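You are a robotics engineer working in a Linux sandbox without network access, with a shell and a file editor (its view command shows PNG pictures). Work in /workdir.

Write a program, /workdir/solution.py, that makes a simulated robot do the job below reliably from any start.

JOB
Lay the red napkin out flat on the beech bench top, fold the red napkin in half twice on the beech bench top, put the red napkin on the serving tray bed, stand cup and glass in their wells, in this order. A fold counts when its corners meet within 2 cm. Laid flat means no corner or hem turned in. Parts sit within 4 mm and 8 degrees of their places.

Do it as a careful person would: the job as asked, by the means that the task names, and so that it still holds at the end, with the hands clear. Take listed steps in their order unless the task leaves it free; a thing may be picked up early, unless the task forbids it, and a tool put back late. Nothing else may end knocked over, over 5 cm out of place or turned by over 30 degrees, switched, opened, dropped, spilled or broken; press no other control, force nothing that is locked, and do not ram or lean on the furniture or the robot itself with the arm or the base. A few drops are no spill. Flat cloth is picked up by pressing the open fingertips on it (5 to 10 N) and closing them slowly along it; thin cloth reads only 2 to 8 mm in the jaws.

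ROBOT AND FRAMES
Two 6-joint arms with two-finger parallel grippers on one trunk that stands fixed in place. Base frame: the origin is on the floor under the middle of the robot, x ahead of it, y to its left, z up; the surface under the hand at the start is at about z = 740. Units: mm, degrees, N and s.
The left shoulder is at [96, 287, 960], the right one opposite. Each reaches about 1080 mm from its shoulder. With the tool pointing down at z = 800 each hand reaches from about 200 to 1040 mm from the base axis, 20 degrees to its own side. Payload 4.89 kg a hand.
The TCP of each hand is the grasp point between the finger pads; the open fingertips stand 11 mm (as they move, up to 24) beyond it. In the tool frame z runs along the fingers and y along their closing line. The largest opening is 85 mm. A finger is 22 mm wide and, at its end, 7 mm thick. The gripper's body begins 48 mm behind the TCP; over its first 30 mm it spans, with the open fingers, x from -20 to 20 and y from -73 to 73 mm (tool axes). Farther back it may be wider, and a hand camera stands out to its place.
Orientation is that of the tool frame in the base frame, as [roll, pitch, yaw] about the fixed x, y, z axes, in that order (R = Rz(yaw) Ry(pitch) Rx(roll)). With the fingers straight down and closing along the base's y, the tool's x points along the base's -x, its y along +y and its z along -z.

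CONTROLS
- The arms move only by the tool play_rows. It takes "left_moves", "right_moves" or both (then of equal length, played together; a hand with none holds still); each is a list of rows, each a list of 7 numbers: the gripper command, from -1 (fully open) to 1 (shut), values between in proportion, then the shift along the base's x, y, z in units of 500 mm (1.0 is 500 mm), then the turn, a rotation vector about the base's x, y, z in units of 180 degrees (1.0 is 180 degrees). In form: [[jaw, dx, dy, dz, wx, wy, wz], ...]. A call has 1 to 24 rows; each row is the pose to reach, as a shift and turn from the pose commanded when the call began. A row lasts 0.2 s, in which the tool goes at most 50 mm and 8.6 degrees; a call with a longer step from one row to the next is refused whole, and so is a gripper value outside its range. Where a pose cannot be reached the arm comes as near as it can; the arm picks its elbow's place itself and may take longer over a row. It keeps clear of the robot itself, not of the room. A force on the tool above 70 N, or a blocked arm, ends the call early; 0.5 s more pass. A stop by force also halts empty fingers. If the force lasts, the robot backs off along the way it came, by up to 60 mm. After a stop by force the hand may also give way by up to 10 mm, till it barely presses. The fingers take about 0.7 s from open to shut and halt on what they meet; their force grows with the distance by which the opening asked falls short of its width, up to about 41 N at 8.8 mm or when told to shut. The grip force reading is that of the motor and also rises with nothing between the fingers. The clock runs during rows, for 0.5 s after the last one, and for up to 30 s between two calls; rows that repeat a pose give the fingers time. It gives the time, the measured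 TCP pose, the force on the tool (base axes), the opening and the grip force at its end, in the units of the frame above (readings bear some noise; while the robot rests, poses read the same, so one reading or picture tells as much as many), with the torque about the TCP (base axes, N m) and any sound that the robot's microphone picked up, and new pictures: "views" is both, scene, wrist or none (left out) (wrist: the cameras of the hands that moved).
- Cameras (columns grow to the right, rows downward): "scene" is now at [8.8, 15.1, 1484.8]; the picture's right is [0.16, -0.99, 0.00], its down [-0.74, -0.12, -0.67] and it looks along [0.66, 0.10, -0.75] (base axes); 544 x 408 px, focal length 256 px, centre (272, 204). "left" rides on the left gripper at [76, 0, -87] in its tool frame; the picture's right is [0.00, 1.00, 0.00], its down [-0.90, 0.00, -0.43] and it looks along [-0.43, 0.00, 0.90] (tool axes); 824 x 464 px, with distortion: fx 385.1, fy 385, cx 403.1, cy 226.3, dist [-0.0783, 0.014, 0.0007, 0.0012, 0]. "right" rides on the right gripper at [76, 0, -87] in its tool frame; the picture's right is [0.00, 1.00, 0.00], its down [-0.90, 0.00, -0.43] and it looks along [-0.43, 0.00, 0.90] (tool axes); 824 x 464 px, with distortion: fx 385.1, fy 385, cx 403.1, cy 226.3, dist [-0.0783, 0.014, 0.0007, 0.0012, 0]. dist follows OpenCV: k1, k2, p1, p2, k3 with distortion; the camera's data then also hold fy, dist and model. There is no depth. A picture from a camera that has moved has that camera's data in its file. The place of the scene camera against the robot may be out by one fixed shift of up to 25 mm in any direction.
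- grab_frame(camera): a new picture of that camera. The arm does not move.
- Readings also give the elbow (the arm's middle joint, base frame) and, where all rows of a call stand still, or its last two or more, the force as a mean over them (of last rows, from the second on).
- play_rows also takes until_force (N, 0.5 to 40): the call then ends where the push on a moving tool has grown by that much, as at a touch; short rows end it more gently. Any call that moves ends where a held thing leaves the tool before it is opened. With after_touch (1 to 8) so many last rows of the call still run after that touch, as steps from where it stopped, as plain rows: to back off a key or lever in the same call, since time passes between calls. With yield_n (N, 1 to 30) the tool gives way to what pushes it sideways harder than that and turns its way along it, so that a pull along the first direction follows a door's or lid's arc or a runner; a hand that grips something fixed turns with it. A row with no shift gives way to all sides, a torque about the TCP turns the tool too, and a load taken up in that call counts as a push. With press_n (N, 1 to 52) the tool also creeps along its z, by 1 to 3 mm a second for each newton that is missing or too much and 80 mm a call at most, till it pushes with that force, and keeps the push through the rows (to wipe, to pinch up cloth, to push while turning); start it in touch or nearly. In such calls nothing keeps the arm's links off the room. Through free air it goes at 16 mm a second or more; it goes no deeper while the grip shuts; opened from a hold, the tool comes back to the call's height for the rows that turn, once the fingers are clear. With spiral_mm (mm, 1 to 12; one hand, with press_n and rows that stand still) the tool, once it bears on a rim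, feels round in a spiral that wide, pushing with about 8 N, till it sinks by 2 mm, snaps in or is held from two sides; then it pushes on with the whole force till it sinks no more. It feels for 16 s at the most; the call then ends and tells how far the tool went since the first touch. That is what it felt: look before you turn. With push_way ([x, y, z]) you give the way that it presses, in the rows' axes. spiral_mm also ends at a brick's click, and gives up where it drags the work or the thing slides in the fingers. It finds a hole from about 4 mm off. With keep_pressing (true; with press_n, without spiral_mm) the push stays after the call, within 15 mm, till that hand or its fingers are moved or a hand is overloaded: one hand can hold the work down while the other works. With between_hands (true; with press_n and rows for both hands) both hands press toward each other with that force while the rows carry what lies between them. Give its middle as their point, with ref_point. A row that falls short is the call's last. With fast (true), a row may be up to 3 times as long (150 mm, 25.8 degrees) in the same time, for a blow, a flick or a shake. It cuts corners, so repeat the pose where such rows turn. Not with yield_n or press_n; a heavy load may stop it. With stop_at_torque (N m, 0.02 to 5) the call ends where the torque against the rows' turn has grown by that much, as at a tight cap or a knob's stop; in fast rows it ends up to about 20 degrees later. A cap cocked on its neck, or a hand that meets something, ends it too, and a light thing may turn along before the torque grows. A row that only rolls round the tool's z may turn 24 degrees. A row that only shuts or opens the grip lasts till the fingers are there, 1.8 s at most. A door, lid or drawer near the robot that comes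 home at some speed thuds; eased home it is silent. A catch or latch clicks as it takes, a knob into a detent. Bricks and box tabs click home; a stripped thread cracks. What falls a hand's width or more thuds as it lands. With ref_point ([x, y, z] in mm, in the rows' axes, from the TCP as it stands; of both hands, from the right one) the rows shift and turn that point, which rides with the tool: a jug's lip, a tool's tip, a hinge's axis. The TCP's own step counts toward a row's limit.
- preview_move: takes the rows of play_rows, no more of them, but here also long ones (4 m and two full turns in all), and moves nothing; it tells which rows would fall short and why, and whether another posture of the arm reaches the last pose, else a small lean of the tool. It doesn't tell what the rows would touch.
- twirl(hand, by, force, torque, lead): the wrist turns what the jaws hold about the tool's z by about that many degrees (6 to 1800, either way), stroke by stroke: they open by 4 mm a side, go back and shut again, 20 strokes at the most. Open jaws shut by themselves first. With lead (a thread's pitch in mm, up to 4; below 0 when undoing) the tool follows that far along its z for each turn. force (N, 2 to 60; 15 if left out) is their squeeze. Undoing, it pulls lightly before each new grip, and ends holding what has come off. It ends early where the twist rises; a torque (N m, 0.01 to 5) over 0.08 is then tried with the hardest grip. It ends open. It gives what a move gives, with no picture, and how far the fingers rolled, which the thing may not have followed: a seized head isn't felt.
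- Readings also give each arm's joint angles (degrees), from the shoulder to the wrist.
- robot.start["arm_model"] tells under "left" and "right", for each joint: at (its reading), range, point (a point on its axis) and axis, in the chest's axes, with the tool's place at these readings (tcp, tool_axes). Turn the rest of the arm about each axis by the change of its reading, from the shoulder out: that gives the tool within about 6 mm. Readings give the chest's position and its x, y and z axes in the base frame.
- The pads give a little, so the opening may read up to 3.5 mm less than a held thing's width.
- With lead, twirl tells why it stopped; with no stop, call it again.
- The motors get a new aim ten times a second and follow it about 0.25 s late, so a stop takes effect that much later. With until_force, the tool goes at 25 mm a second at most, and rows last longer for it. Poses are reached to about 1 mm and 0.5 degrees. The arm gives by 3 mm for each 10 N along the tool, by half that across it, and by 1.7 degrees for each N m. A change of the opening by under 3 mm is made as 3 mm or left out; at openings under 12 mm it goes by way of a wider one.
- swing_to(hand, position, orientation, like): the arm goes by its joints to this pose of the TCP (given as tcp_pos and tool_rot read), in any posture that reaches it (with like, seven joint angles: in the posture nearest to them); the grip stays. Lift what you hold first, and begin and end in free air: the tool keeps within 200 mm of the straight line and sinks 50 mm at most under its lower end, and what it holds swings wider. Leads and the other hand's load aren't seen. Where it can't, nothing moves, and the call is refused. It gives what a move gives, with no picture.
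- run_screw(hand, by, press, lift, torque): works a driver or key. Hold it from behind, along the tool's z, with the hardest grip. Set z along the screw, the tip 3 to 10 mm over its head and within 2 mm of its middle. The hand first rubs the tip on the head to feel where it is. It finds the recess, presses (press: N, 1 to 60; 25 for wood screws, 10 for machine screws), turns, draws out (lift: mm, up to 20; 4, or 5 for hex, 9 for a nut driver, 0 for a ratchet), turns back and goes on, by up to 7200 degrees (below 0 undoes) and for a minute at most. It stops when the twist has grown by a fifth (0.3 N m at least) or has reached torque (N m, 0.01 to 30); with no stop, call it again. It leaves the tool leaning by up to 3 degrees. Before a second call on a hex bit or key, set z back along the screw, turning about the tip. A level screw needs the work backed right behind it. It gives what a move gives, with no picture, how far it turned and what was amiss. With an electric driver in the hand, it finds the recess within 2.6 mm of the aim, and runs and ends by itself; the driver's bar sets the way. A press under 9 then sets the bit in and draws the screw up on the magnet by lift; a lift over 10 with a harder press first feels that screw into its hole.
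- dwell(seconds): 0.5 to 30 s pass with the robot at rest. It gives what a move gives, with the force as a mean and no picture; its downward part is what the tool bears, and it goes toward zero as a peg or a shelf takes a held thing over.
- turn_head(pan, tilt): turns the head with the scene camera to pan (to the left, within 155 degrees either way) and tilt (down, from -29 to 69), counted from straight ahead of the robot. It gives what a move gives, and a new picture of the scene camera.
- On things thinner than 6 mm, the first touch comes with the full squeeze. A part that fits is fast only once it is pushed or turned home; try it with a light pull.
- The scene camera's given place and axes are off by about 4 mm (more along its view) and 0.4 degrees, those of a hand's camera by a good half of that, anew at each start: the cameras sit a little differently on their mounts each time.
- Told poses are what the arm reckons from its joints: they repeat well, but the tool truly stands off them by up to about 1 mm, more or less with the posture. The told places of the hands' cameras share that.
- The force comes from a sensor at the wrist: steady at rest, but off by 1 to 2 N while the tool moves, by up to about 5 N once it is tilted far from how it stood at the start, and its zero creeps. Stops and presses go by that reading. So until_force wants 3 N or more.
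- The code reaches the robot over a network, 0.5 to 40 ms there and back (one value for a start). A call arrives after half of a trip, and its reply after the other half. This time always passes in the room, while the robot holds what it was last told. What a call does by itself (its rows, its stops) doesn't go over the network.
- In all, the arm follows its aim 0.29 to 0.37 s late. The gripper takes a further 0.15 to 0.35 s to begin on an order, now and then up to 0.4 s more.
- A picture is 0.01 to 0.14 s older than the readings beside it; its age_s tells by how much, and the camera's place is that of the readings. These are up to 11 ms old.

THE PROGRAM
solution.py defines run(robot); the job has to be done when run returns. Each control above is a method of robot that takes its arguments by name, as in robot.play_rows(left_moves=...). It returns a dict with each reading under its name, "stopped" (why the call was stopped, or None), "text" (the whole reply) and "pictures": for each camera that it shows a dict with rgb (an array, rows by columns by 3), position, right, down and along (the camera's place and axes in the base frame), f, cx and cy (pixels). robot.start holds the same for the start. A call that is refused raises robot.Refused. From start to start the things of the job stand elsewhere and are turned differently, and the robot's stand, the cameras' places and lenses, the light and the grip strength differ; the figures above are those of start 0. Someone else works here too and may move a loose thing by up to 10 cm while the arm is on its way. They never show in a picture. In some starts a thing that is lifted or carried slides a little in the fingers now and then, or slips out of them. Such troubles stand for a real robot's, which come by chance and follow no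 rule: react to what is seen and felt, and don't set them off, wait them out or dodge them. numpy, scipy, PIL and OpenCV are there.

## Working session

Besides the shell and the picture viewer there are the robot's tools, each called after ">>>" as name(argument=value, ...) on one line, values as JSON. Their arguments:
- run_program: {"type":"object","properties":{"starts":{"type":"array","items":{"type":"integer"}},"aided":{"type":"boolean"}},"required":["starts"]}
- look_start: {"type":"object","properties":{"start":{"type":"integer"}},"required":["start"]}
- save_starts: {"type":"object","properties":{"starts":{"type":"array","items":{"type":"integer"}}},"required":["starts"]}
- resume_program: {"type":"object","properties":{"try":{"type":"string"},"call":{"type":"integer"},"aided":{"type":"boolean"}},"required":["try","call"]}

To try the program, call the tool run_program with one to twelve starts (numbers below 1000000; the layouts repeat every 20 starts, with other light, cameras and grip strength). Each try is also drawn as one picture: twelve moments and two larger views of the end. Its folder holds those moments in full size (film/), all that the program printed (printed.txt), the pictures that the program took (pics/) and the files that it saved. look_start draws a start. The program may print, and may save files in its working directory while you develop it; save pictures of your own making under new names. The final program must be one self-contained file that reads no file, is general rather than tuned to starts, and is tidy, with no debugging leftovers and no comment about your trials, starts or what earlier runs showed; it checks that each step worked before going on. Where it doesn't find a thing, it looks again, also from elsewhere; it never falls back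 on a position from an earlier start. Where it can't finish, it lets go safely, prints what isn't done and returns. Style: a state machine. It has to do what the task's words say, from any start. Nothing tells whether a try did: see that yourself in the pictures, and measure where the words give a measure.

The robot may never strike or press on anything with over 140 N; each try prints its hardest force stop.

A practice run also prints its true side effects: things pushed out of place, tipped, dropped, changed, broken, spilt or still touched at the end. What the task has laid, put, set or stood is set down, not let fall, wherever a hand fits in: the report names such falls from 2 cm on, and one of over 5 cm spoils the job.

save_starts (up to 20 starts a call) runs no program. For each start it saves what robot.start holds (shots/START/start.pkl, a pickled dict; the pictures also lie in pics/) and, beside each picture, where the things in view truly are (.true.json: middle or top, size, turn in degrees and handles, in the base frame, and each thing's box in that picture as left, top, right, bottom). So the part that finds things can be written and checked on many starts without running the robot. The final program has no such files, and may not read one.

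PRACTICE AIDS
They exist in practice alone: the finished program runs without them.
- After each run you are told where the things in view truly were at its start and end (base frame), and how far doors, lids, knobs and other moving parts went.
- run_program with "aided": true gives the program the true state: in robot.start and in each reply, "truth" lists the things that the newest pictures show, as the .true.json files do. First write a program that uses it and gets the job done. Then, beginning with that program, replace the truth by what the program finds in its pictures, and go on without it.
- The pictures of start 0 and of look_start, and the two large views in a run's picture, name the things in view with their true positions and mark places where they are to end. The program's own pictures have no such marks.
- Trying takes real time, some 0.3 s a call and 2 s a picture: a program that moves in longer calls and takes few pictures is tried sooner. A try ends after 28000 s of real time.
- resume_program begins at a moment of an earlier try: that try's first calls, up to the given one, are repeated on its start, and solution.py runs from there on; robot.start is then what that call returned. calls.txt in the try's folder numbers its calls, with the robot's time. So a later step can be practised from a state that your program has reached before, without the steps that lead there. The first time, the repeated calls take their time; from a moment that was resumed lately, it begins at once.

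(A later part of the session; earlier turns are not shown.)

>>> run_program(starts=[0,1,2,3,4,5,6,7,8,9,10,11], aided=true)

```text
start 0: the program ran to its end; ended at 491 s after 216 calls; force stops 0; side effects: none; picture: runs/071_start0/film.png
truly, at the start (base frame, mm): red napkin middle [870.0, -134.0, 747.0], its own corners [[835.0, -13.0, 741.0], [916.0, -180.0, 755.0], [885.0, -89.0, 754.0], [999.0, -137.0, 749.0]], 36% lying open; beech bench top top [880.0, 300.0, 740.0], turned 90.0 degrees; serving tray bed top [738.0, 444.0, 746.0], turned -144.0 degrees; serving tray middle [763.0, 410.0, 747.0], turned -144.0 degrees; orange demitasse cup middle [549.0, -103.0, 767.0], turned -110.0 degrees; small water glass middle [605.0, -230.0, 778.0], turned -15.0 degrees; almond cookie box middle [585.0, -370.0, 759.0], turned -3.0 degrees
truly, at the end (base frame, mm): red napkin middle [705.0, -5.0, 742.0], its own corners [[895.0, -176.0, 743.0], [863.0, 140.0, 766.0], [529.0, 171.0, 741.0], [561.0, -162.0, 741.0]], 96% lying open; beech bench top top [880.0, 300.0, 740.0], turned 90.0 degrees; serving tray bed top [738.0, 444.0, 746.0], turned -144.0 degrees; serving tray middle [763.0, 410.0, 747.0], turned -144.0 degrees; orange demitasse cup middle [571.0, 699.0, 767.0], turned -57.0 degrees; small water glass middle [547.0, 362.0, 778.0], turned 10.0 degrees; ground coffee pack middle [585.0, -465.0, 760.0], turned 2.0 degrees; almond cookie box middle [585.0, -370.0, 759.0], turned -3.0 degrees; brown carton left bottom flap middle [568.0, -615.0, 748.0], turned to 0.0 degrees (shut 90.0, open 0.0); brown carton front bottom flap middle [564.0, -645.0, 742.0], turned to 0.0 degrees (shut 90.0, open 0.0); brown carton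 left wall middle [650.0, -615.0, 748.0], turned to 2.0 degrees (shut 90.0, open 0.0); sugar cube box middle [708.0, -420.0, 755.0], turned -87.0 degrees; brown carton middle [650.0, -645.0, 742.0], turned -90.0 degrees
truly, parts that move: brown carton left wall turns from 90 (shut) to 0 (open) degrees: 2 at the start, 2 to 2 on the way, 2 at the end; brown carton left bottom flap turns from 90 (shut) to 0 (open) degrees: 0 at the start, 0 to 0 on the way, 0 at the end; brown carton left top flap turns from 90 (shut) to 0 (open) degrees: 0 at the start, 0 to 0 on the way, 0 at the end; brown carton front bottom flap turns from 90 (shut) to 0 (open) degrees: 0 at the start, 0 to 0 on the way, 0 at the end; brown carton front top flap turns from 90 (shut) to 0 (open) degrees: 0 at the start, 0 to 0 on the way, 0 at the end
Not done: fold the napkin twice; put the napkin on the tray; stand the cup in its well; stand the glass in its well

start 1: the program ran to its end; ended at 492 s after 214 calls; force stops 0; side effects: none; picture: runs/071_start1/film.png
truly, at the start (base frame, mm): red napkin middle [682.0, -238.0, 748.0], its own corners [[634.0, -107.0, 741.0], [734.0, -292.0, 759.0], [696.0, -193.0, 753.0], [810.0, -241.0, 749.0]], 36% lying open; beech bench top top [680.0, 200.0, 740.0], turned 90.0 degrees; serving tray bed top [554.0, 264.0, 746.0], turned 27.0 degrees; serving tray middle [535.0, 301.0, 747.0], turned 27.0 degrees; orange demitasse cup middle [423.0, -233.0, 767.0], turned 20.0 degrees; small water glass middle [412.0, -319.0, 778.0], turned -101.0 degrees; shipping label middle [625.0, -525.0, 815.0], turned -90.0 degrees
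truly, at the end (base frame, mm): red napkin middle [676.0, -157.0, 753.0], its own corners [[557.0, -149.0, 741.0], [807.0, -280.0, 741.0], [567.0, -205.0, 741.0], [645.0, -4.0, 745.0]], 33% lying open; beech bench top top [680.0, 200.0, 740.0], turned 90.0 degrees; serving tray bed top [554.0, 264.0, 746.0], turned 27.0 degrees; serving tray middle [535.0, 301.0, 747.0], turned 27.0 degrees; orange demitasse cup middle [434.0, 527.0, 767.0], turned 82.0 degrees; small water glass middle [675.0, 536.0, 778.0], turned -52.0 degrees; almond cookie box middle [385.0, -470.0, 759.0], turned -3.0 degrees; shipping label middle [625.0, -525.0, 815.0], turned -90.0 degrees; ground coffee pack middle [385.0, -565.0, 760.0], turned 2.0 degrees; sugar cube box middle [508.0, -520.0, 755.0], turned -87.0 degrees; label feeder middle [655.0, -525.0, 777.0], turned -90.0 degrees; brown carton left wall middle [450.0, -715.0, 748.0], turned to 2.0 degrees (shut 90.0, open 0.0); brown carton left bottom flap middle [368.0, -715.0, 748.0], turned to 0.0 degrees (shut 90.0, open 0.0); brown carton left top flap middle [532.0, -715.0, 748.0], turned to 0.0 degrees (shut 90.0, open 0.0); brown carton middle [450.0, -745.0, 742.0], turned -90.0 degrees; brown carton front bottom flap middle [364.0, -745.0, 742.0], turned to 0.0 degrees (shut 90.0, open 0.0)
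truly, parts that move: brown carton left bottom flap turns from 90 (shut) to 0 (open) degrees: 0 at the start, 0 to 0 on the way, 0 at the end; brown carton left wall turns from 90 (shut) to 0 (open) degrees: 2 at the start, 2 to 2 on the way, 2 at the end; brown carton left top flap turns from 90 (shut) to 0 (open) degrees: 0 at the start, 0 to 0 on the way, 0 at the end; brown carton front bottom flap turns from 90 (shut) to 0 (open) degrees: 0 at the start, 0 to 0 on the way, 0 at the end; brown carton front top flap turns from 90 (shut) to 0 (open) degrees: 0 at the start, 0 to 0 on the way, 0 at the end
take_tail: the fingers closed on nothing
Not done: fold the napkin twice; put the napkin on the tray; stand the cup in its well; stand the glass in its well

start 2: the program ran to its end; ended at 491 s after 226 calls; force stops 0; side effects: none; picture: runs/071_start2/film.png
truly, at the start (base frame, mm): red napkin middle [814.0, -119.0, 747.0], its own corners [[817.0, 12.0, 741.0], [846.0, -202.0, 758.0], [851.0, -59.0, 759.0], [936.0, -163.0, 749.0]], 36% lying open; beech bench top top [830.0, 300.0, 740.0], turned 90.0 degrees; serving tray bed top [612.0, 644.0, 746.0], turned -169.0 degrees; serving tray middle [621.0, 603.0, 747.0], turned -169.0 degrees; orange demitasse cup middle [564.0, -126.0, 767.0], turned -101.0 degrees; small water glass middle [570.0, -237.0, 778.0], turned -16.0 degrees; almond cookie box middle [535.0, -370.0, 759.0], turned -3.0 degrees
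truly, at the end (base frame, mm): red napkin middle [650.0, -12.0, 741.0], its own corners [[823.0, 168.0, 743.0], [834.0, -186.0, 741.0], [482.0, -182.0, 748.0], [481.0, 165.0, 756.0]], 98% lying open; beech bench top top [830.0, 300.0, 740.0], turned 90.0 degrees; serving tray bed top [612.0, 644.0, 746.0], turned -169.0 degrees; serving tray middle [621.0, 603.0, 747.0], turned -169.0 degrees; orange demitasse cup middle [853.0, 523.0, 767.0], turned -76.0 degrees; small water glass middle [854.0, 365.0, 778.0], turned 8.0 degrees; ground coffee pack middle [535.0, -465.0, 760.0], turned 2.0 degrees; almond cookie box middle [535.0, -370.0, 759.0], turned -3.0 degrees; brown carton left bottom flap middle [518.0, -615.0, 748.0], turned to 0.0 degrees (shut 90.0, open 0.0); brown carton front bottom flap middle [514.0, -645.0, 742.0], turned to 0.0 degrees (shut 90.0, open 0.0); brown carton left wall middle [600.0, -615.0, 748.0], turned to 2.0 degrees (shut 90.0, open 0.0); sugar cube box middle [658.0, -420.0, 755.0], turned -87.0 degrees; brown carton middle [600.0, -645.0, 742.0], turned -90.0 degrees; shipping label middle [775.0, -425.0, 815.0], turned -90.0 degrees; brown carton left top flap middle [682.0, -615.0, 748.0], turned to 0.0 degrees (shut 90.0, open 0.0)
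truly, parts that move: brown carton left wall turns from 90 (shut) to 0 (open) degrees: 2 at the start, 2 to 2 on the way, 2 at the end; brown carton left bottom flap turns from 90 (shut) to 0 (open) degrees: 0 at the start, 0 to 0 on the way, 0 at the end; brown carton left top flap turns from 90 (shut) to 0 (open) degrees: 0 at the start, 0 to 0 on the way, 0 at the end; brown carton front bottom flap turns from 90 (shut) to 0 (open) degrees: 0 at the start, 0 to 0 on the way, 0 at the end; brown carton front top flap turns from 90 (shut) to 0 (open) degrees: 0 at the start, 0 to 0 on the way, 0 at the end
Not done: fold the napkin twice; put the napkin on the tray; stand the cup in its well; stand the glass in its well

start 3: the program ran to its end; ended at 491 s after 211 calls; force stops 0; side effects: none; picture: runs/071_start3/film.png
truly, at the start (base frame, mm): red napkin middle [781.0, -219.0, 747.0], its own corners [[744.0, -96.0, 741.0], [825.0, -270.0, 756.0], [796.0, -175.0, 753.0], [909.0, -223.0, 749.0]], 36% lying open; beech bench top top [780.0, 250.0, 740.0], turned 90.0 degrees; serving tray bed top [683.0, 289.0, 746.0], turned 36.0 degrees; serving tray middle [659.0, 323.0, 747.0], turned 36.0 degrees; orange demitasse cup middle [471.0, -141.0, 767.0], turned -118.0 degrees; small water glass middle [535.0, -236.0, 778.0], turned -12.0 degrees; almond cookie box middle [485.0, -420.0, 759.0], turned -3.0 degrees; sugar cube box middle [608.0, -470.0, 755.0], turned -87.0 degrees; shipping label middle [725.0, -475.0, 815.0], turned -90.0 degrees; ground coffee pack middle [485.0, -515.0, 760.0], turned 2.0 degrees
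truly, at the end (base frame, mm): red napkin middle [763.0, -75.0, 749.0], its own corners [[555.0, -94.0, 743.0], [660.0, -165.0, 767.0], [893.0, 49.0, 749.0], [763.0, -134.0, 742.0]], 37% lying open; beech bench top top [780.0, 250.0, 740.0], turned 90.0 degrees; serving tray bed top [683.0, 289.0, 746.0], turned 36.0 degrees; serving tray middle [659.0, 323.0, 747.0], turned 36.0 degrees; orange demitasse cup middle [444.0, 474.0, 767.0], turned -73.0 degrees; small water glass middle [627.0, 582.0, 778.0], turned 36.0 degrees; ground coffee pack middle [485.0, -515.0, 760.0], turned 2.0 degrees; almond cookie box middle [485.0, -420.0, 759.0], turned -3.0 degrees; sugar cube box middle [608.0, -470.0, 755.0], turned -87.0 degrees; brown carton left bottom flap middle [468.0, -665.0, 748.0], turned to 0.0 degrees (shut 90.0, open 0.0); shipping label middle [725.0, -475.0, 815.0], turned -90.0 degrees; brown carton left wall middle [550.0, -665.0, 748.0], turned to 2.0 degrees (shut 90.0, open 0.0); brown carton front bottom flap middle [464.0, -695.0, 742.0], turned to 0.0 degrees (shut 90.0, open 0.0); brown carton middle [550.0, -695.0, 742.0], turned -90.0 degrees; brown carton left top flap middle [632.0, -665.0, 748.0], turned to 0.0 degrees (shut 90.0, open 0.0); label feeder middle [755.0, -475.0, 777.0], turned -90.0 degrees
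truly, parts that move: brown carton left wall turns from 90 (shut) to 0 (open) degrees: 2 at the start, 2 to 2 on the way, 2 at the end; brown carton left bottom flap turns from 90 (shut) to 0 (open) degrees: 0 at the start, 0 to 0 on the way, 0 at the end; brown carton left top flap turns from 90 (shut) to 0 (open) degrees: 0 at the start, 0 to 0 on the way, 0 at the end; brown carton front bottom flap turns from 90 (shut) to 0 (open) degrees: 0 at the start, 0 to 0 on the way, 0 at the end
Not done: fold the napkin twice; put the napkin on the tray; stand the cup in its well; stand the glass in its well

start 4: the program ran to its end; ended at 500 s after 208 calls; force stops 0; side effects: none; picture: runs/071_start4/film.png
truly, at the start (base frame, mm): red napkin middle [834.0, -132.0, 747.0], its own corners [[769.0, -12.0, 741.0], [893.0, -176.0, 755.0], [840.0, -86.0, 752.0], [960.0, -114.0, 749.0]], 36% lying open; beech bench top top [830.0, 300.0, 740.0], turned 90.0 degrees; serving tray bed top [685.0, 521.0, 746.0], turned 163.0 degrees; serving tray middle [673.0, 481.0, 747.0], turned 163.0 degrees; orange demitasse cup middle [550.0, -47.0, 767.0], turned 2.0 degrees; small water glass middle [626.0, -195.0, 778.0], turned 71.0 degrees; almond cookie box middle [535.0, -370.0, 759.0], turned -3.0 degrees; shipping label middle [775.0, -425.0, 815.0], turned -90.0 degrees; sugar cube box middle [658.0, -420.0, 755.0], turned -87.0 degrees
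truly, at the end (base frame, mm): red napkin middle [755.0, -30.0, 750.0], its own corners [[905.0, 148.0, 749.0], [731.0, 20.0, 745.0], [588.0, -167.0, 744.0], [664.0, -14.0, 754.0]], 31% lying open; beech bench top top [830.0, 300.0, 740.0], turned 90.0 degrees; serving tray bed top [742.0, 658.0, 746.0], turned 131.0 degrees; serving tray middle [711.0, 631.0, 747.0], turned 131.0 degrees; orange demitasse cup middle [527.0, 656.0, 764.0], turned 125.0 degrees; small water glass middle [858.0, 392.0, 778.0], turned 89.0 degrees; ground coffee pack middle [535.0, -465.0, 760.0], turned 2.0 degrees; almond cookie box middle [535.0, -370.0, 759.0], turned -3.0 degrees; brown carton left bottom flap middle [518.0, -615.0, 748.0], turned to 0.0 degrees (shut 90.0, open 0.0); brown carton front bottom flap middle [514.0, -645.0, 742.0], turned to 0.0 degrees (shut 90.0, open 0.0); brown carton left wall middle [600.0, -615.0, 748.0], turned to 2.0 degrees (shut 90.0, open 0.0); sugar cube box middle [658.0, -420.0, 755.0], turned -87.0 degrees; brown carton middle [600.0, -645.0, 742.0], turned -90.0 degrees; shipping label middle [775.0, -425.0, 815.0], turned -90.0 degrees; brown carton left top flap middle [682.0, -615.0, 748.0], turned to 0.0 degrees (shut 90.0, open 0.0)
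truly, parts that move: brown carton left wall turns from 90 (shut) to 0 (open) degrees: 2 at the start, 2 to 2 on the way, 2 at the end; brown carton left top flap turns from 90 (shut) to 0 (open) degrees: 0 at the start, 0 to 0 on the way, 0 at the end; brown carton left bottom flap turns from 90 (shut) to 0 (open) degrees: 0 at the start, 0 to 0 on the way, 0 at the end; brown carton front top flap turns from 90 (shut) to 0 (open) degrees: 0 at the start, 0 to 0 on the way, 0 at the end; brown carton front bottom flap turns from 90 (shut) to 0 (open) degrees: 0 at the start, 0 to 0 on the way, 0 at the end
Not done: fold the napkin twice; put the napkin on the tray; stand the cup in its well; stand the glass in its well

start 5: the program ran to its end; ended at 425 s after 205 calls; force stops 0; side effects: none; picture: runs/071_start5/film.png
truly, at the start (base frame, mm): red napkin middle [772.0, -211.0, 748.0], its own corners [[718.0, -84.0, 741.0], [820.0, -265.0, 754.0], [783.0, -164.0, 754.0], [899.0, -204.0, 749.0]], 36% lying open; beech bench top top [780.0, 250.0, 740.0], turned 90.0 degrees; serving tray bed top [693.0, 411.0, 746.0], turned 174.0 degrees; serving tray middle [689.0, 369.0, 747.0], turned 174.0 degrees; orange demitasse cup middle [476.0, -78.0, 767.0], turned -5.0 degrees; small water glass middle [536.0, -266.0, 778.0], turned 125.0 degrees; almond cookie box middle [485.0, -420.0, 759.0], turned -3.0 degrees; sugar cube box middle [608.0, -470.0, 755.0], turned -87.0 degrees; shipping label middle [725.0, -475.0, 815.0], turned -90.0 degrees; ground coffee pack middle [485.0, -515.0, 760.0], turned 2.0 degrees
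truly, at the end (base frame, mm): red napkin middle [543.0, -37.0, 744.0], its own corners [[465.0, -135.0, 746.0], [473.0, -133.0, 744.0], [460.0, -113.0, 756.0], [454.0, -111.0, 742.0]], 27% lying open; beech bench top top [780.0, 250.0, 740.0], turned 90.0 degrees; serving tray bed top [693.0, 411.0, 746.0], turned 174.0 degrees; serving tray middle [689.0, 369.0, 747.0], turned 174.0 degrees; orange demitasse cup middle [433.0, 459.0, 767.0], turned 29.0 degrees; small water glass middle [441.0, 614.0, 778.0], turned -174.0 degrees; ground coffee pack middle [485.0, -515.0, 760.0], turned 2.0 degrees; almond cookie box middle [485.0, -420.0, 759.0], turned -3.0 degrees; sugar cube box middle [608.0, -470.0, 755.0], turned -87.0 degrees; brown carton left bottom flap middle [468.0, -665.0, 748.0], turned to 0.0 degrees (shut 90.0, open 0.0); shipping label middle [725.0, -475.0, 815.0], turned -90.0 degrees; brown carton left wall middle [550.0, -665.0, 748.0], turned to 2.0 degrees (shut 90.0, open 0.0); brown carton front bottom flap middle [464.0, -695.0, 742.0], turned to 0.0 degrees (shut 90.0, open 0.0); brown carton middle [550.0, -695.0, 742.0], turned -90.0 degrees; brown carton left top flap middle [632.0, -665.0, 748.0], turned to 0.0 degrees (shut 90.0, open 0.0); label feeder middle [755.0, -475.0, 777.0], turned -90.0 degrees
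truly, parts that move: brown carton left wall turns from 90 (shut) to 0 (open) degrees: 2 at the start, 2 to 2 on the way, 2 at the end; brown carton left top flap turns from 90 (shut) to 0 (open) degrees: 0 at the start, 0 to 0 on the way, 0 at the end; brown carton front top flap turns from 90 (shut) to 0 (open) degrees: 0 at the start, 0 to 0 on the way, 0 at the end; brown carton left bottom flap turns from 90 (shut) to 0 (open) degrees: 0 at the start, 0 to 0 on the way, 0 at the end; brown carton front bottom flap turns from 90 (shut) to 0 (open) degrees: 0 at the start, 0 to 0 on the way, 0 at the end
inspect: the napkin's outline was not seen all round
Not done: put the napkin on the tray; stand the cup in its well; stand the glass in its well

start 6: the program ran to its end; ended at 372 s after 176 calls; force stops 0; side effects: none; picture: runs/071_start6/film.png
truly, at the start (base frame, mm): red napkin middle [762.0, -305.0, 748.0], its own corners [[691.0, -174.0, 741.0], [813.0, -366.0, 756.0], [773.0, -257.0, 753.0], [891.0, -296.0, 749.0]], 37% lying open; beech bench top top [780.0, 150.0, 740.0], turned 90.0 degrees; serving tray bed top [743.0, 348.0, 746.0], turned 81.0 degrees; serving tray middle [701.0, 354.0, 747.0], turned 81.0 degrees; orange demitasse cup middle [489.0, -224.0, 767.0], turned -25.0 degrees; small water glass middle [579.0, -336.0, 778.0], turned -83.0 degrees; almond cookie box middle [485.0, -520.0, 759.0], turned -3.0 degrees; sugar cube box middle [608.0, -570.0, 755.0], turned -87.0 degrees
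truly, at the end (base frame, mm): red napkin middle [543.0, -11.0, 744.0], its own corners [[458.0, -109.0, 742.0], [465.0, -84.0, 746.0], [452.0, -78.0, 746.0], [456.0, -99.0, 748.0]], 26% lying open; beech bench top top [780.0, 150.0, 740.0], turned 90.0 degrees; serving tray bed top [743.0, 348.0, 746.0], turned 81.0 degrees; serving tray middle [701.0, 354.0, 747.0], turned 81.0 degrees; orange demitasse cup middle [463.0, 479.0, 767.0], turned 25.0 degrees; small water glass middle [441.0, 335.0, 778.0], turned -55.0 degrees; almond cookie box middle [485.0, -520.0, 759.0], turned -3.0 degrees; ground coffee pack middle [485.0, -615.0, 760.0], turned 2.0 degrees; sugar cube box middle [608.0, -570.0, 755.0], turned -87.0 degrees; shipping label middle [725.0, -575.0, 815.0], turned -90.0 degrees; brown carton left bottom flap middle [468.0, -765.0, 748.0], turned to 0.0 degrees (shut 90.0, open 0.0)
truly, parts that move: brown carton left wall turns from 90 (shut) to 0 (open) degrees: 2 at the start, 2 to 2 on the way, 2 at the end; brown carton left top flap turns from 90 (shut) to 0 (open) degrees: 0 at the start, 0 to 0 on the way, 0 at the end; brown carton left bottom flap turns from 90 (shut) to 0 (open) degrees: 0 at the start, 0 to 0 on the way, 0 at the end; brown carton front top flap turns from 90 (shut) to 0 (open) degrees: 0 at the start, 0 to 0 on the way, 0 at the end; brown carton front bottom flap turns from 90 (shut) to 0 (open) degrees: 0 at the start, 0 to 0 on the way, 0 at the end
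Not done: put the napkin on the tray; stand the cup in its well; stand the glass in its well

start 7: the program ran to its end; ended at 499 s after 214 calls; force stops 0; side effects: none; picture: runs/071_start7/film.png
truly, at the start (base frame, mm): red napkin middle [707.0, -158.0, 747.0], its own corners [[662.0, -32.0, 741.0], [749.0, -212.0, 755.0], [719.0, -112.0, 753.0], [834.0, -154.0, 749.0]], 36% lying open; beech bench top top [730.0, 300.0, 740.0], turned 90.0 degrees; serving tray bed top [534.0, 625.0, 746.0], turned -159.0 degrees; serving tray middle [549.0, 585.0, 747.0], turned -159.0 degrees; orange demitasse cup middle [480.0, -55.0, 767.0], turned 96.0 degrees; small water glass middle [496.0, -167.0, 778.0], turned -69.0 degrees; almond cookie box middle [435.0, -370.0, 759.0], turned -3.0 degrees
truly, at the end (base frame, mm): red napkin middle [545.0, -16.0, 743.0], its own corners [[717.0, -206.0, 741.0], [391.0, -162.0, 740.0], [372.0, 159.0, 746.0], [703.0, 126.0, 741.0]], 93% lying open; beech bench top top [730.0, 300.0, 740.0], turned 90.0 degrees; serving tray bed top [534.0, 625.0, 746.0], turned -159.0 degrees; serving tray middle [549.0, 585.0, 747.0], turned -159.0 degrees; orange demitasse cup middle [854.0, 503.0, 767.0], turned 123.0 degrees; small water glass middle [819.0, 662.0, 778.0], turned -24.0 degrees; ground coffee pack middle [435.0, -465.0, 760.0], turned 2.0 degrees; almond cookie box middle [435.0, -370.0, 759.0], turned -3.0 degrees; sugar cube box middle [558.0, -420.0, 755.0], turned -87.0 degrees; brown carton left bottom flap middle [418.0, -615.0, 748.0], turned to 0.0 degrees (shut 90.0, open 0.0); shipping label middle [675.0, -425.0, 815.0], turned -90.0 degrees; brown carton left wall middle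 [500.0, -615.0, 748.0], turned to 2.0 degrees (shut 90.0, open 0.0); brown carton front bottom flap middle [414.0, -645.0, 742.0], turned to 0.0 degrees (shut 90.0, open 0.0); brown carton middle [500.0, -645.0, 742.0], turned -90.0 degrees; brown carton left top flap middle [582.0, -615.0, 748.0], turned to 0.0 degrees (shut 90.0, open 0.0); brown carton front top flap middle [586.0, -645.0, 742.0], turned to 0.0 degrees (shut 90.0, open 0.0)
truly, parts that move: brown carton left wall turns from 90 (shut) to 0 (open) degrees: 2 at the start, 2 to 2 on the way, 2 at the end; brown carton left top flap turns from 90 (shut) to 0 (open) degrees: 0 at the start, 0 to 0 on the way, 0 at the end; brown carton left bottom flap turns from 90 (shut) to 0 (open) degrees: 0 at the start, 0 to 0 on the way, 0 at the end; brown carton front bottom flap turns from 90 (shut) to 0 (open) degrees: 0 at the start, 0 to 0 on the way, 0 at the end; brown carton front top flap turns from 90 (shut) to 0 (open) degrees: 0 at the start, 0 to 0 on the way, 0 at the end
Not done: fold the napkin twice; put the napkin on the tray; stand the cup in its well; stand the glass in its well

start 8: the program ran to its end; ended at 493 s after 221 calls; force stops 0; side effects: none; picture: runs/071_start8/film.png
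truly, at the start (base frame, mm): red napkin middle [713.0, -343.0, 748.0], its own corners [[655.0, -230.0, 741.0], [759.0, -379.0, 755.0], [719.0, -296.0, 759.0], [836.0, -321.0, 747.0]], 37% lying open; beech bench top top [680.0, 100.0, 740.0], turned 90.0 degrees; serving tray bed top [631.0, 135.0, 746.0], turned 56.0 degrees; serving tray middle [596.0, 158.0, 747.0], turned 56.0 degrees; orange demitasse cup middle [439.0, -247.0, 767.0], turned -109.0 degrees; small water glass middle [407.0, -362.0, 778.0], turned -47.0 degrees; shipping label middle [625.0, -625.0, 815.0], turned -90.0 degrees; label feeder middle [655.0, -625.0, 777.0], turned -90.0 degrees; sugar cube box middle [508.0, -620.0, 755.0], turned -87.0 degrees
truly, at the end (base frame, mm): red napkin middle [697.0, -243.0, 749.0], its own corners [[602.0, -458.0, 748.0], [752.0, -351.0, 760.0], [681.0, -56.0, 759.0], [607.0, -261.0, 740.0]], 48% lying open; beech bench top top [680.0, 100.0, 740.0], turned 90.0 degrees; serving tray bed top [631.0, 135.0, 746.0], turned 56.0 degrees; serving tray middle [596.0, 159.0, 747.0], turned 56.0 degrees; orange demitasse cup middle [378.0, 228.0, 767.0], turned -98.0 degrees; small water glass middle [462.0, 402.0, 778.0], turned 2.0 degrees; almond cookie box middle [385.0, -570.0, 759.0], turned -3.0 degrees; shipping label middle [625.0, -625.0, 815.0], turned -90.0 degrees; sugar cube box middle [508.0, -620.0, 755.0], turned -87.0 degrees; ground coffee pack middle [385.0, -665.0, 760.0], turned 2.0 degrees; label feeder middle [655.0, -625.0, 777.0], turned -90.0 degrees
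truly, parts that move: brown carton left wall turns from 90 (shut) to 0 (open) degrees: 2 at the start, 2 to 2 on the way, 2 at the end; brown carton left top flap turns from 90 (shut) to 0 (open) degrees: 0 at the start, 0 to 0 on the way, 0 at the end
hang_from_slant: stopped: stopped in row 3 (right hand): the held thing left the tool; the commanded pose is now the measured one
Not done: fold the napkin twice; put the napkin on the tray; stand the cup in its well; stand the glass in its well

start 9: the program ran to its end; ended at 490 s after 227 calls; force stops 0; side effects: none; picture: runs/071_start9/film.png
truly, at the start (base frame, mm): red napkin middle [718.0, -240.0, 748.0], its own corners [[676.0, -117.0, 741.0], [771.0, -291.0, 758.0], [730.0, -193.0, 755.0], [845.0, -234.0, 749.0]], 36% lying open; beech bench top top [730.0, 200.0, 740.0], turned 90.0 degrees; serving tray bed top [629.0, 534.0, 746.0], turned 112.0 degrees; serving tray middle [590.0, 518.0, 747.0], turned 112.0 degrees; orange demitasse cup middle [486.0, -177.0, 767.0], turned 161.0 degrees; small water glass middle [481.0, -285.0, 778.0], turned 95.0 degrees; almond cookie box middle [435.0, -470.0, 759.0], turned -3.0 degrees; shipping label middle [675.0, -525.0, 815.0], turned -90.0 degrees
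truly, at the end (base frame, mm): red napkin middle [477.0, -8.0, 742.0], its own corners [[399.0, -193.0, 746.0], [393.0, 158.0, 741.0], [396.0, 173.0, 744.0], [394.0, -185.0, 743.0]], 53% lying open; beech bench top top [730.0, 200.0, 740.0], turned 90.0 degrees; serving tray bed top [629.0, 534.0, 746.0], turned 112.0 degrees; serving tray middle [590.0, 518.0, 747.0], turned 112.0 degrees; orange demitasse cup middle [853.0, 540.0, 767.0], turned -161.0 degrees; small water glass middle [845.0, 382.0, 778.0], turned 123.0 degrees; almond cookie box middle [435.0, -470.0, 759.0], turned -3.0 degrees; ground coffee pack middle [435.0, -565.0, 760.0], turned 2.0 degrees; sugar cube box middle [558.0, -520.0, 755.0], turned -87.0 degrees; shipping label middle [675.0, -525.0, 815.0], turned -90.0 degrees; brown carton left bottom flap middle [418.0, -715.0, 748.0], turned to 0.0 degrees (shut 90.0, open 0.0); label feeder middle [705.0, -525.0, 777.0], turned -90.0 degrees; brown carton left wall middle [500.0, -715.0, 748.0], turned to 2.0 degrees (shut 90.0, open 0.0); brown carton front bottom flap middle [414.0, -745.0, 742.0], turned to 0.0 degrees (shut 90.0, open 0.0); brown carton left top flap middle [582.0, -715.0, 748.0], turned to 0.0 degrees (shut 90.0, open 0.0); brown carton middle [500.0, -745.0, 742.0], turned -90.0 degrees
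truly, parts that move: brown carton left wall turns from 90 (shut) to 0 (open) degrees: 2 at the start, 2 to 2 on the way, 2 at the end; brown carton left top flap turns from 90 (shut) to 0 (open) degrees: 0 at the start, 0 to 0 on the way, 0 at the end; brown carton front top flap turns from 90 (shut) to 0 (open) degrees: 0 at the start, 0 to 0 on the way, 0 at the end; brown carton left bottom flap turns from 90 (shut) to 0 (open) degrees: 0 at the start, 0 to 0 on the way, 0 at the end; brown carton front bottom flap turns from 90 (shut) to 0 (open) degrees: 0 at the start, 0 to 0 on the way, 0 at the end
take_corner: the fingers closed on nothing
Not done: fold the napkin twice; put the napkin on the tray; stand the cup in its well; stand the glass in its well

start 10: the program ran to its end; ended at 502 s after 219 calls; force stops 0; side effects: none; picture: runs/071_start10/film.png
truly, at the start (base frame, mm): red napkin middle [870.0, -308.0, 747.0], its own corners [[797.0, -185.0, 741.0], [936.0, -363.0, 757.0], [876.0, -260.0, 753.0], [997.0, -290.0, 749.0]], 37% lying open; beech bench top top [880.0, 150.0, 740.0], turned 90.0 degrees; serving tray bed top [784.0, 189.0, 746.0], turned -11.0 degrees; serving tray middle [792.0, 230.0, 747.0], turned -11.0 degrees; orange demitasse cup middle [680.0, -224.0, 767.0], turned 159.0 degrees; small water glass middle [581.0, -387.0, 778.0], turned 156.0 degrees; almond cookie box middle [585.0, -520.0, 759.0], turned -3.0 degrees; shipping label middle [825.0, -575.0, 815.0], turned -90.0 degrees; sugar cube box middle [708.0, -570.0, 755.0], turned -87.0 degrees; label feeder middle [855.0, -575.0, 777.0], turned -90.0 degrees; ground coffee pack middle [585.0, -615.0, 760.0], turned 2.0 degrees
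truly, at the end (base frame, mm): red napkin middle [845.0, -84.0, 750.0], its own corners [[625.0, -165.0, 741.0], [811.0, -111.0, 755.0], [980.0, 17.0, 776.0], [748.0, -68.0, 768.0]], 30% lying open; beech bench top top [880.0, 150.0, 740.0], turned 90.0 degrees; serving tray bed top [784.0, 189.0, 746.0], turned -11.0 degrees; serving tray middle [792.0, 230.0, 747.0], turned -11.0 degrees; orange demitasse cup middle [767.0, 489.0, 767.0], turned -172.0 degrees; small water glass middle [607.0, 428.0, 778.0], turned -173.0 degrees; almond cookie box middle [585.0, -520.0, 759.0], turned -3.0 degrees; ground coffee pack middle [585.0, -615.0, 760.0], turned 2.0 degrees; sugar cube box middle [708.0, -570.0, 755.0], turned -87.0 degrees
truly, parts that move: brown carton left bottom flap turns from 90 (shut) to 0 (open) degrees: 0 at the start, 0 to 0 on the way, 0 at the end; brown carton left wall turns from 90 (shut) to 0 (open) degrees: 2 at the start, 2 to 2 on the way, 2 at the end; brown carton left top flap turns from 90 (shut) to 0 (open) degrees: 0 at the start, 0 to 0 on the way, 0 at the end; brown carton front top flap turns from 90 (shut) to 0 (open) degrees: 0 at the start, 0 to 0 on the way, 0 at the end; brown carton front bottom flap turns from 90 (shut) to 0 (open) degrees: 0 at the start, 0 to 0 on the way, 0 at the end
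hang_from_slant: stopped: stopped in row 4 (left hand): the held thing left the tool; the commanded pose is now the measured one
Not done: fold the napkin twice; put the napkin on the tray; stand the cup in its well; stand the glass in its well

start 11: the program ran to its end; ended at 487 s after 229 calls; force stops 0; side effects: none; picture: runs/071_start11/film.png
truly, at the start (base frame, mm): red napkin middle [688.0, -309.0, 747.0], its own corners [[644.0, -189.0, 741.0], [734.0, -354.0, 754.0], [702.0, -262.0, 754.0], [816.0, -305.0, 748.0]], 36% lying open; beech bench top top [680.0, 150.0, 740.0], turned 90.0 degrees; serving tray bed top [597.0, 231.0, 746.0], turned 78.0 degrees; serving tray middle [556.0, 239.0, 747.0], turned 78.0 degrees; orange demitasse cup middle [347.0, -203.0, 767.0], turned -171.0 degrees; small water glass middle [443.0, -357.0, 778.0], turned 168.0 degrees; shipping label middle [625.0, -575.0, 815.0], turned -90.0 degrees; label feeder middle [655.0, -575.0, 777.0], turned -90.0 degrees; sugar cube box middle [508.0, -570.0, 755.0], turned -87.0 degrees; almond cookie box middle [385.0, -520.0, 759.0], turned -3.0 degrees
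truly, at the end (base frame, mm): red napkin middle [609.0, -139.0, 742.0], its own corners [[784.0, -320.0, 741.0], [786.0, 33.0, 750.0], [440.0, 37.0, 741.0], [453.0, -300.0, 741.0]], 98% lying open; beech bench top top [680.0, 150.0, 740.0], turned 90.0 degrees; serving tray bed top [597.0, 231.0, 746.0], turned 78.0 degrees; serving tray middle [556.0, 239.0, 747.0], turned 78.0 degrees; orange demitasse cup middle [410.0, 497.0, 767.0], turned -113.0 degrees; small water glass middle [557.0, 488.0, 778.0], turned -140.0 degrees; almond cookie box middle [385.0, -520.0, 759.0], turned -3.0 degrees; shipping label middle [625.0, -575.0, 815.0], turned -90.0 degrees; sugar cube box middle [508.0, -570.0, 755.0], turned -87.0 degrees; ground coffee pack middle [385.0, -615.0, 760.0], turned 2.0 degrees; label feeder middle [655.0, -575.0, 777.0], turned -90.0 degrees; brown carton left wall middle [450.0, -765.0, 748.0], turned to 2.0 degrees (shut 90.0, open 0.0); brown carton left bottom flap middle [368.0, -765.0, 748.0], turned to 0.0 degrees (shut 90.0, open 0.0)
truly, parts that move: brown carton left wall turns from 90 (shut) to 0 (open) degrees: 2 at the start, 2 to 2 on the way, 2 at the end; brown carton left top flap turns from 90 (shut) to 0 (open) degrees: 0 at the start, 0 to 0 on the way, 0 at the end; brown carton left bottom flap turns from 90 (shut) to 0 (open) degrees: 0 at the start, 0 to 0 on the way, 0 at the end
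clear_workplace: the cup has moved
clear_workplace: the cup is not where it was
Not done: fold the napkin twice; put the napkin on the tray; stand the cup in its well; stand the glass in its well
```

```bash
cd /workdir/dev; python3 sm.py 071; grep -h variant ../runs/071_start{0,1,2,3,4,5,6,7,8,9,10,11}/log.txt | cut -c60-
```

```text
0 T482.5: [0.37] TIP (2.4) t326 (2.0/2.4) t343 (2.0/2.0) t417 (2.0/2.0) SL t255 (1.5/2.0) CO [0.78] RE (2.0/2.0) [0.99 s336 b14 d11 x15] SW [0.93 s322 b6 d10 x10] RE (2.4/2.0) [0.99 s338 b11 d21 x20] RE (2.9/2.0) [1.00 s342 b17 d16 x11] SW [0.96 s335 b11 d14 x10] RE (2.4/2.0) [0.98 s331 b22 d19 x32] TIP (2.0)
1 T484.3: [0.36] TIP (2.0) t226 (2.4) t309 (2.4/6.8) t332 (2.0/2.0) t362 (2.0/7.2) t274 (6.8) t341 (2.0/2.0) t339 (2.0/1.6) t343 (2.0/2.0) t265 (0.0) !onnothing [0.26] TIP (3.2) t298 (1.6/3.2)
2 T481.7: [0.36] TIP (2.0) t233 (2.4) t318 (2.4/1.6) t404 (5.2/1.6) SL t323 (2.0/1.6) CO [0.89 s290 b10 d7 x1] RE (2.4/2.0) [0.97 s323 b6 d15 x41] RE (2.8/4.0) [0.97 s334 b6 d8 x16] SW [1.00 s346 b11 d18 x17] RE (3.2/2.0) [0.98 s327 b5 d13 x39] RE (2.4/2.0) [0.98 s337 b5 d8 x16] SW [0.98 s338 b4 d10 x23] SQ [0.99 s345 b5 d14 x10] SQ
3 T482.8: [0.36] TIP (6.2) t203 (6.2) t266 (7.4) t275 (1.6) t301 (1.6/2.3) t351 (2.0/2.0) t302 (2.0/5.9) t299 (2.3/2.7) t344 (2.0/2.3) t365 (5.9/2.3) t299 (2.7/3.9)
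4 T492.3: [0.37] TIP (9.2) t240 (5.9) t269 (4.4) t298 (1.9/2.2) t376 (1.9/5.5) t345 (6.3/3.0) t347 (1.5/8.5) t339 (5.2/7.0) t261 (4.8) t363 (1.9/1.9) t420 (1.9/6.7) SL
5 T419.4: [0.35] TIP (11.1) t450 (3.6/10.8) SL t313 (3.9/11.1) CO [0.80] RE (2.4/2.4) [0.96 s284 b10 d18 x30] RE (2.4/2.4) [0.98 s337 b6 d16 x20] SW !allround [0.98 s334 b5 d16 x22] SQ [1.00 s349 b6 d18 x2] F1 (2.1/2.1) <1 4.1 17.7> F2 (3.6/4.8) <2 8.5 15.4 29.1> TOW
6 T367.1: [0.37] TIP (1.9) t382 (4.0/1.9) t396 (1.6/5.9) SL t275 (1.6/1.6) CO [0.88 s308 b11 d14 x3] RE (1.9/2.5) [0.99 s347 b4 d14 x3] F1 (4.0/4.0) <1 12.2 14.9> F2 (2.8/3.7) <2 11.8 14.3 31.8> TOW
7 T492.5: [0.36] TIP (1.9) t343 (1.9/1.9) t368 (1.9/1.9) t382 (2.9/1.9) SL t227 (1.9/1.9) CO [0.39] TIP (2.9) t415 (6.7/2.9) SL t232 (1.9/2.9) CO [0.57] RE (3.6/2.4) [0.75] RE (8.9/2.4) [0.83] RE (1.9/2.4)
8 T484.6: [0.37] TIP (2.1) t206 (6.0) t228 (2.1) t361 (3.9/2.1) t352 (2.1/2.9) t344 (4.7/2.9) t433 (1.6/6.8) SL !slip [0.33] TIP (2.9) t366 (2.1/2.9) t378 (2.1/3.1) SL t288 (2.1/3.9) CO
9 T482.8: [0.36] TIP (4.8) t331 (1.9/1.9) t367 (1.9/1.9) t374 (1.9/1.9) t406 (1.9/1.9) SL t265 (1.9/0.0) !onnothing t265 (1.9/1.9) CO [0.83] RE (2.4/1.9) [0.98 s339 b12 d12 x8] SW [0.99 s340 b6 d9 x14] SQ [1.00 s347 b9 d12 x2] RE (1.9/1.9) [1.00 s347 b5 d13 x9] SW [1.00 s349 b7 d14 x4] F1 (1.9/1.9)
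10 T493.7: [0.37] TIP (2.1) t398 (4.7/2.1) t352 (2.3/5.7) t334 (8.1/2.1) t287 (6.5) t395 (6.8/2.1) SL !slip [0.26] TIP (2.3) t380 (2.1/2.3) t358 (2.1/2.3) t311 (2.1/2.3)
11 T481.9: !hasmoved !itwas [0.36] TIP (4.3) t344 (4.7/2.3) t371 (2.3/1.6) t359 (2.3/1.6) t300 (2.3/2.0) t418 (8.6/2.0) SL t273 (1.6/2.0) CO [0.82] RE (9.0/3.5) [0.96 s339 b5 d15 x15] SW [0.95 s337 b8 d15 x22] RE (2.3/2.7) [0.99 s342 b14 d9 x3] SW
', 'f2': 8, 'ins': 32}
', 'f2': 8, 'ins': 18}
', 'f2': 8, 'ins': 32}
', 'f2': 4, 'ins': 18}
', 'f2': 8, 'ins': 32}
', 'f2': 8, 'ins': 18}
', 'f2': 4, 'ins': 18}
', 'f2': 4, 'ins': 18}
', 'f2': 4, 'ins': 32}
', 'f2': 4, 'ins': 32}
', 'f2': 8, 'ins': 18}
', 'f2': 4, 'ins': 32}
```

```bash
cd /workdir; ls; ls src dev; wc -l src/*.py; cat build.sh src/build.sh 2>/dev/null
```

```text
__pycache__
build.sh
dev
pics
runs
shots
solution.py
src
src_bak1
start0
dev:
a.txt
b.txt
cat.py
e1.py
e10.py
e11.py
e2.py
e3.py
e4.py
e5.py
e6.py
e7.py
e8.py
e9.py
ed.py
geo.py
lg.sh
lib0.py
m.png
m1.png
m2.png
mont.py
nap.png
o1.txt
o2.txt
pm.py
q
q.py
scene0.png
scene1.png
sm.py
sn.py
t1.py
t10.py
t2.py
t3.py
t4.py
t5.py
t6.py
t7.py
t8.py
t9.py
vt.py

src:
a_motion.py
b_vision.py
c_plan.py
d_skills.py
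dev.py
e_job.py
x_base.py
x_c1.py
x_common.py
x_e1.py
x_e2.py
x_e3.py
x_e4.py
x_e5.py
x_e6.py
x_f1.py
x_f2.py
x_f3.py
x_f4.py
x_f5.py
x_f6.py
x_g1.py
x_g2.py
x_g3.py
x_h.py
x_i1.py
x_k.py
x_k1.py
x_k2.py
x_m1.py
x_p1.py
x_p2.py
x_r.py
x_s1.py
x_z1.py
   339 src/a_motion.py
   419 src/b_vision.py
   218 src/c_plan.py
   364 src/d_skills.py
    29 src/dev.py
   363 src/e_job.py
    52 src/x_base.py
    21 src/x_c1.py
    34 src/x_common.py
     5 src/x_e1.py
    27 src/x_e2.py
     6 src/x_e3.py
    13 src/x_e4.py
     8 src/x_e5.py
    12 src/x_e6.py
    17 src/x_f1.py
    11 src/x_f2.py
     8 src/x_f3.py
    19 src/x_f4.py
     4 src/x_f5.py
    18 src/x_f6.py
    17 src/x_g1.py
    16 src/x_g2.py
    15 src/x_g3.py
    44 src/x_h.py
    17 src/x_i1.py
    42 src/x_k.py
     2 src/x_k1.py
     2 src/x_k2.py
    36 src/x_m1.py
    15 src/x_p1.py
    15 src/x_p2.py
    58 src/x_r.py
    21 src/x_s1.py
    21 src/x_z1.py
  2308 total
#!/bin/sh
cd /workdir/src
if [ "$1" = final ]; then cat head.py a_motion.py b_vision.py c_plan.py d_skills.py e_job.py | grep -v '#dev$' > ../solution.py
else cat a_motion.py dev.py b_vision.py c_plan.py d_skills.py e_job.py $1 > ../solution.py; fi
python3 -m py_compile ../solution.py
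```

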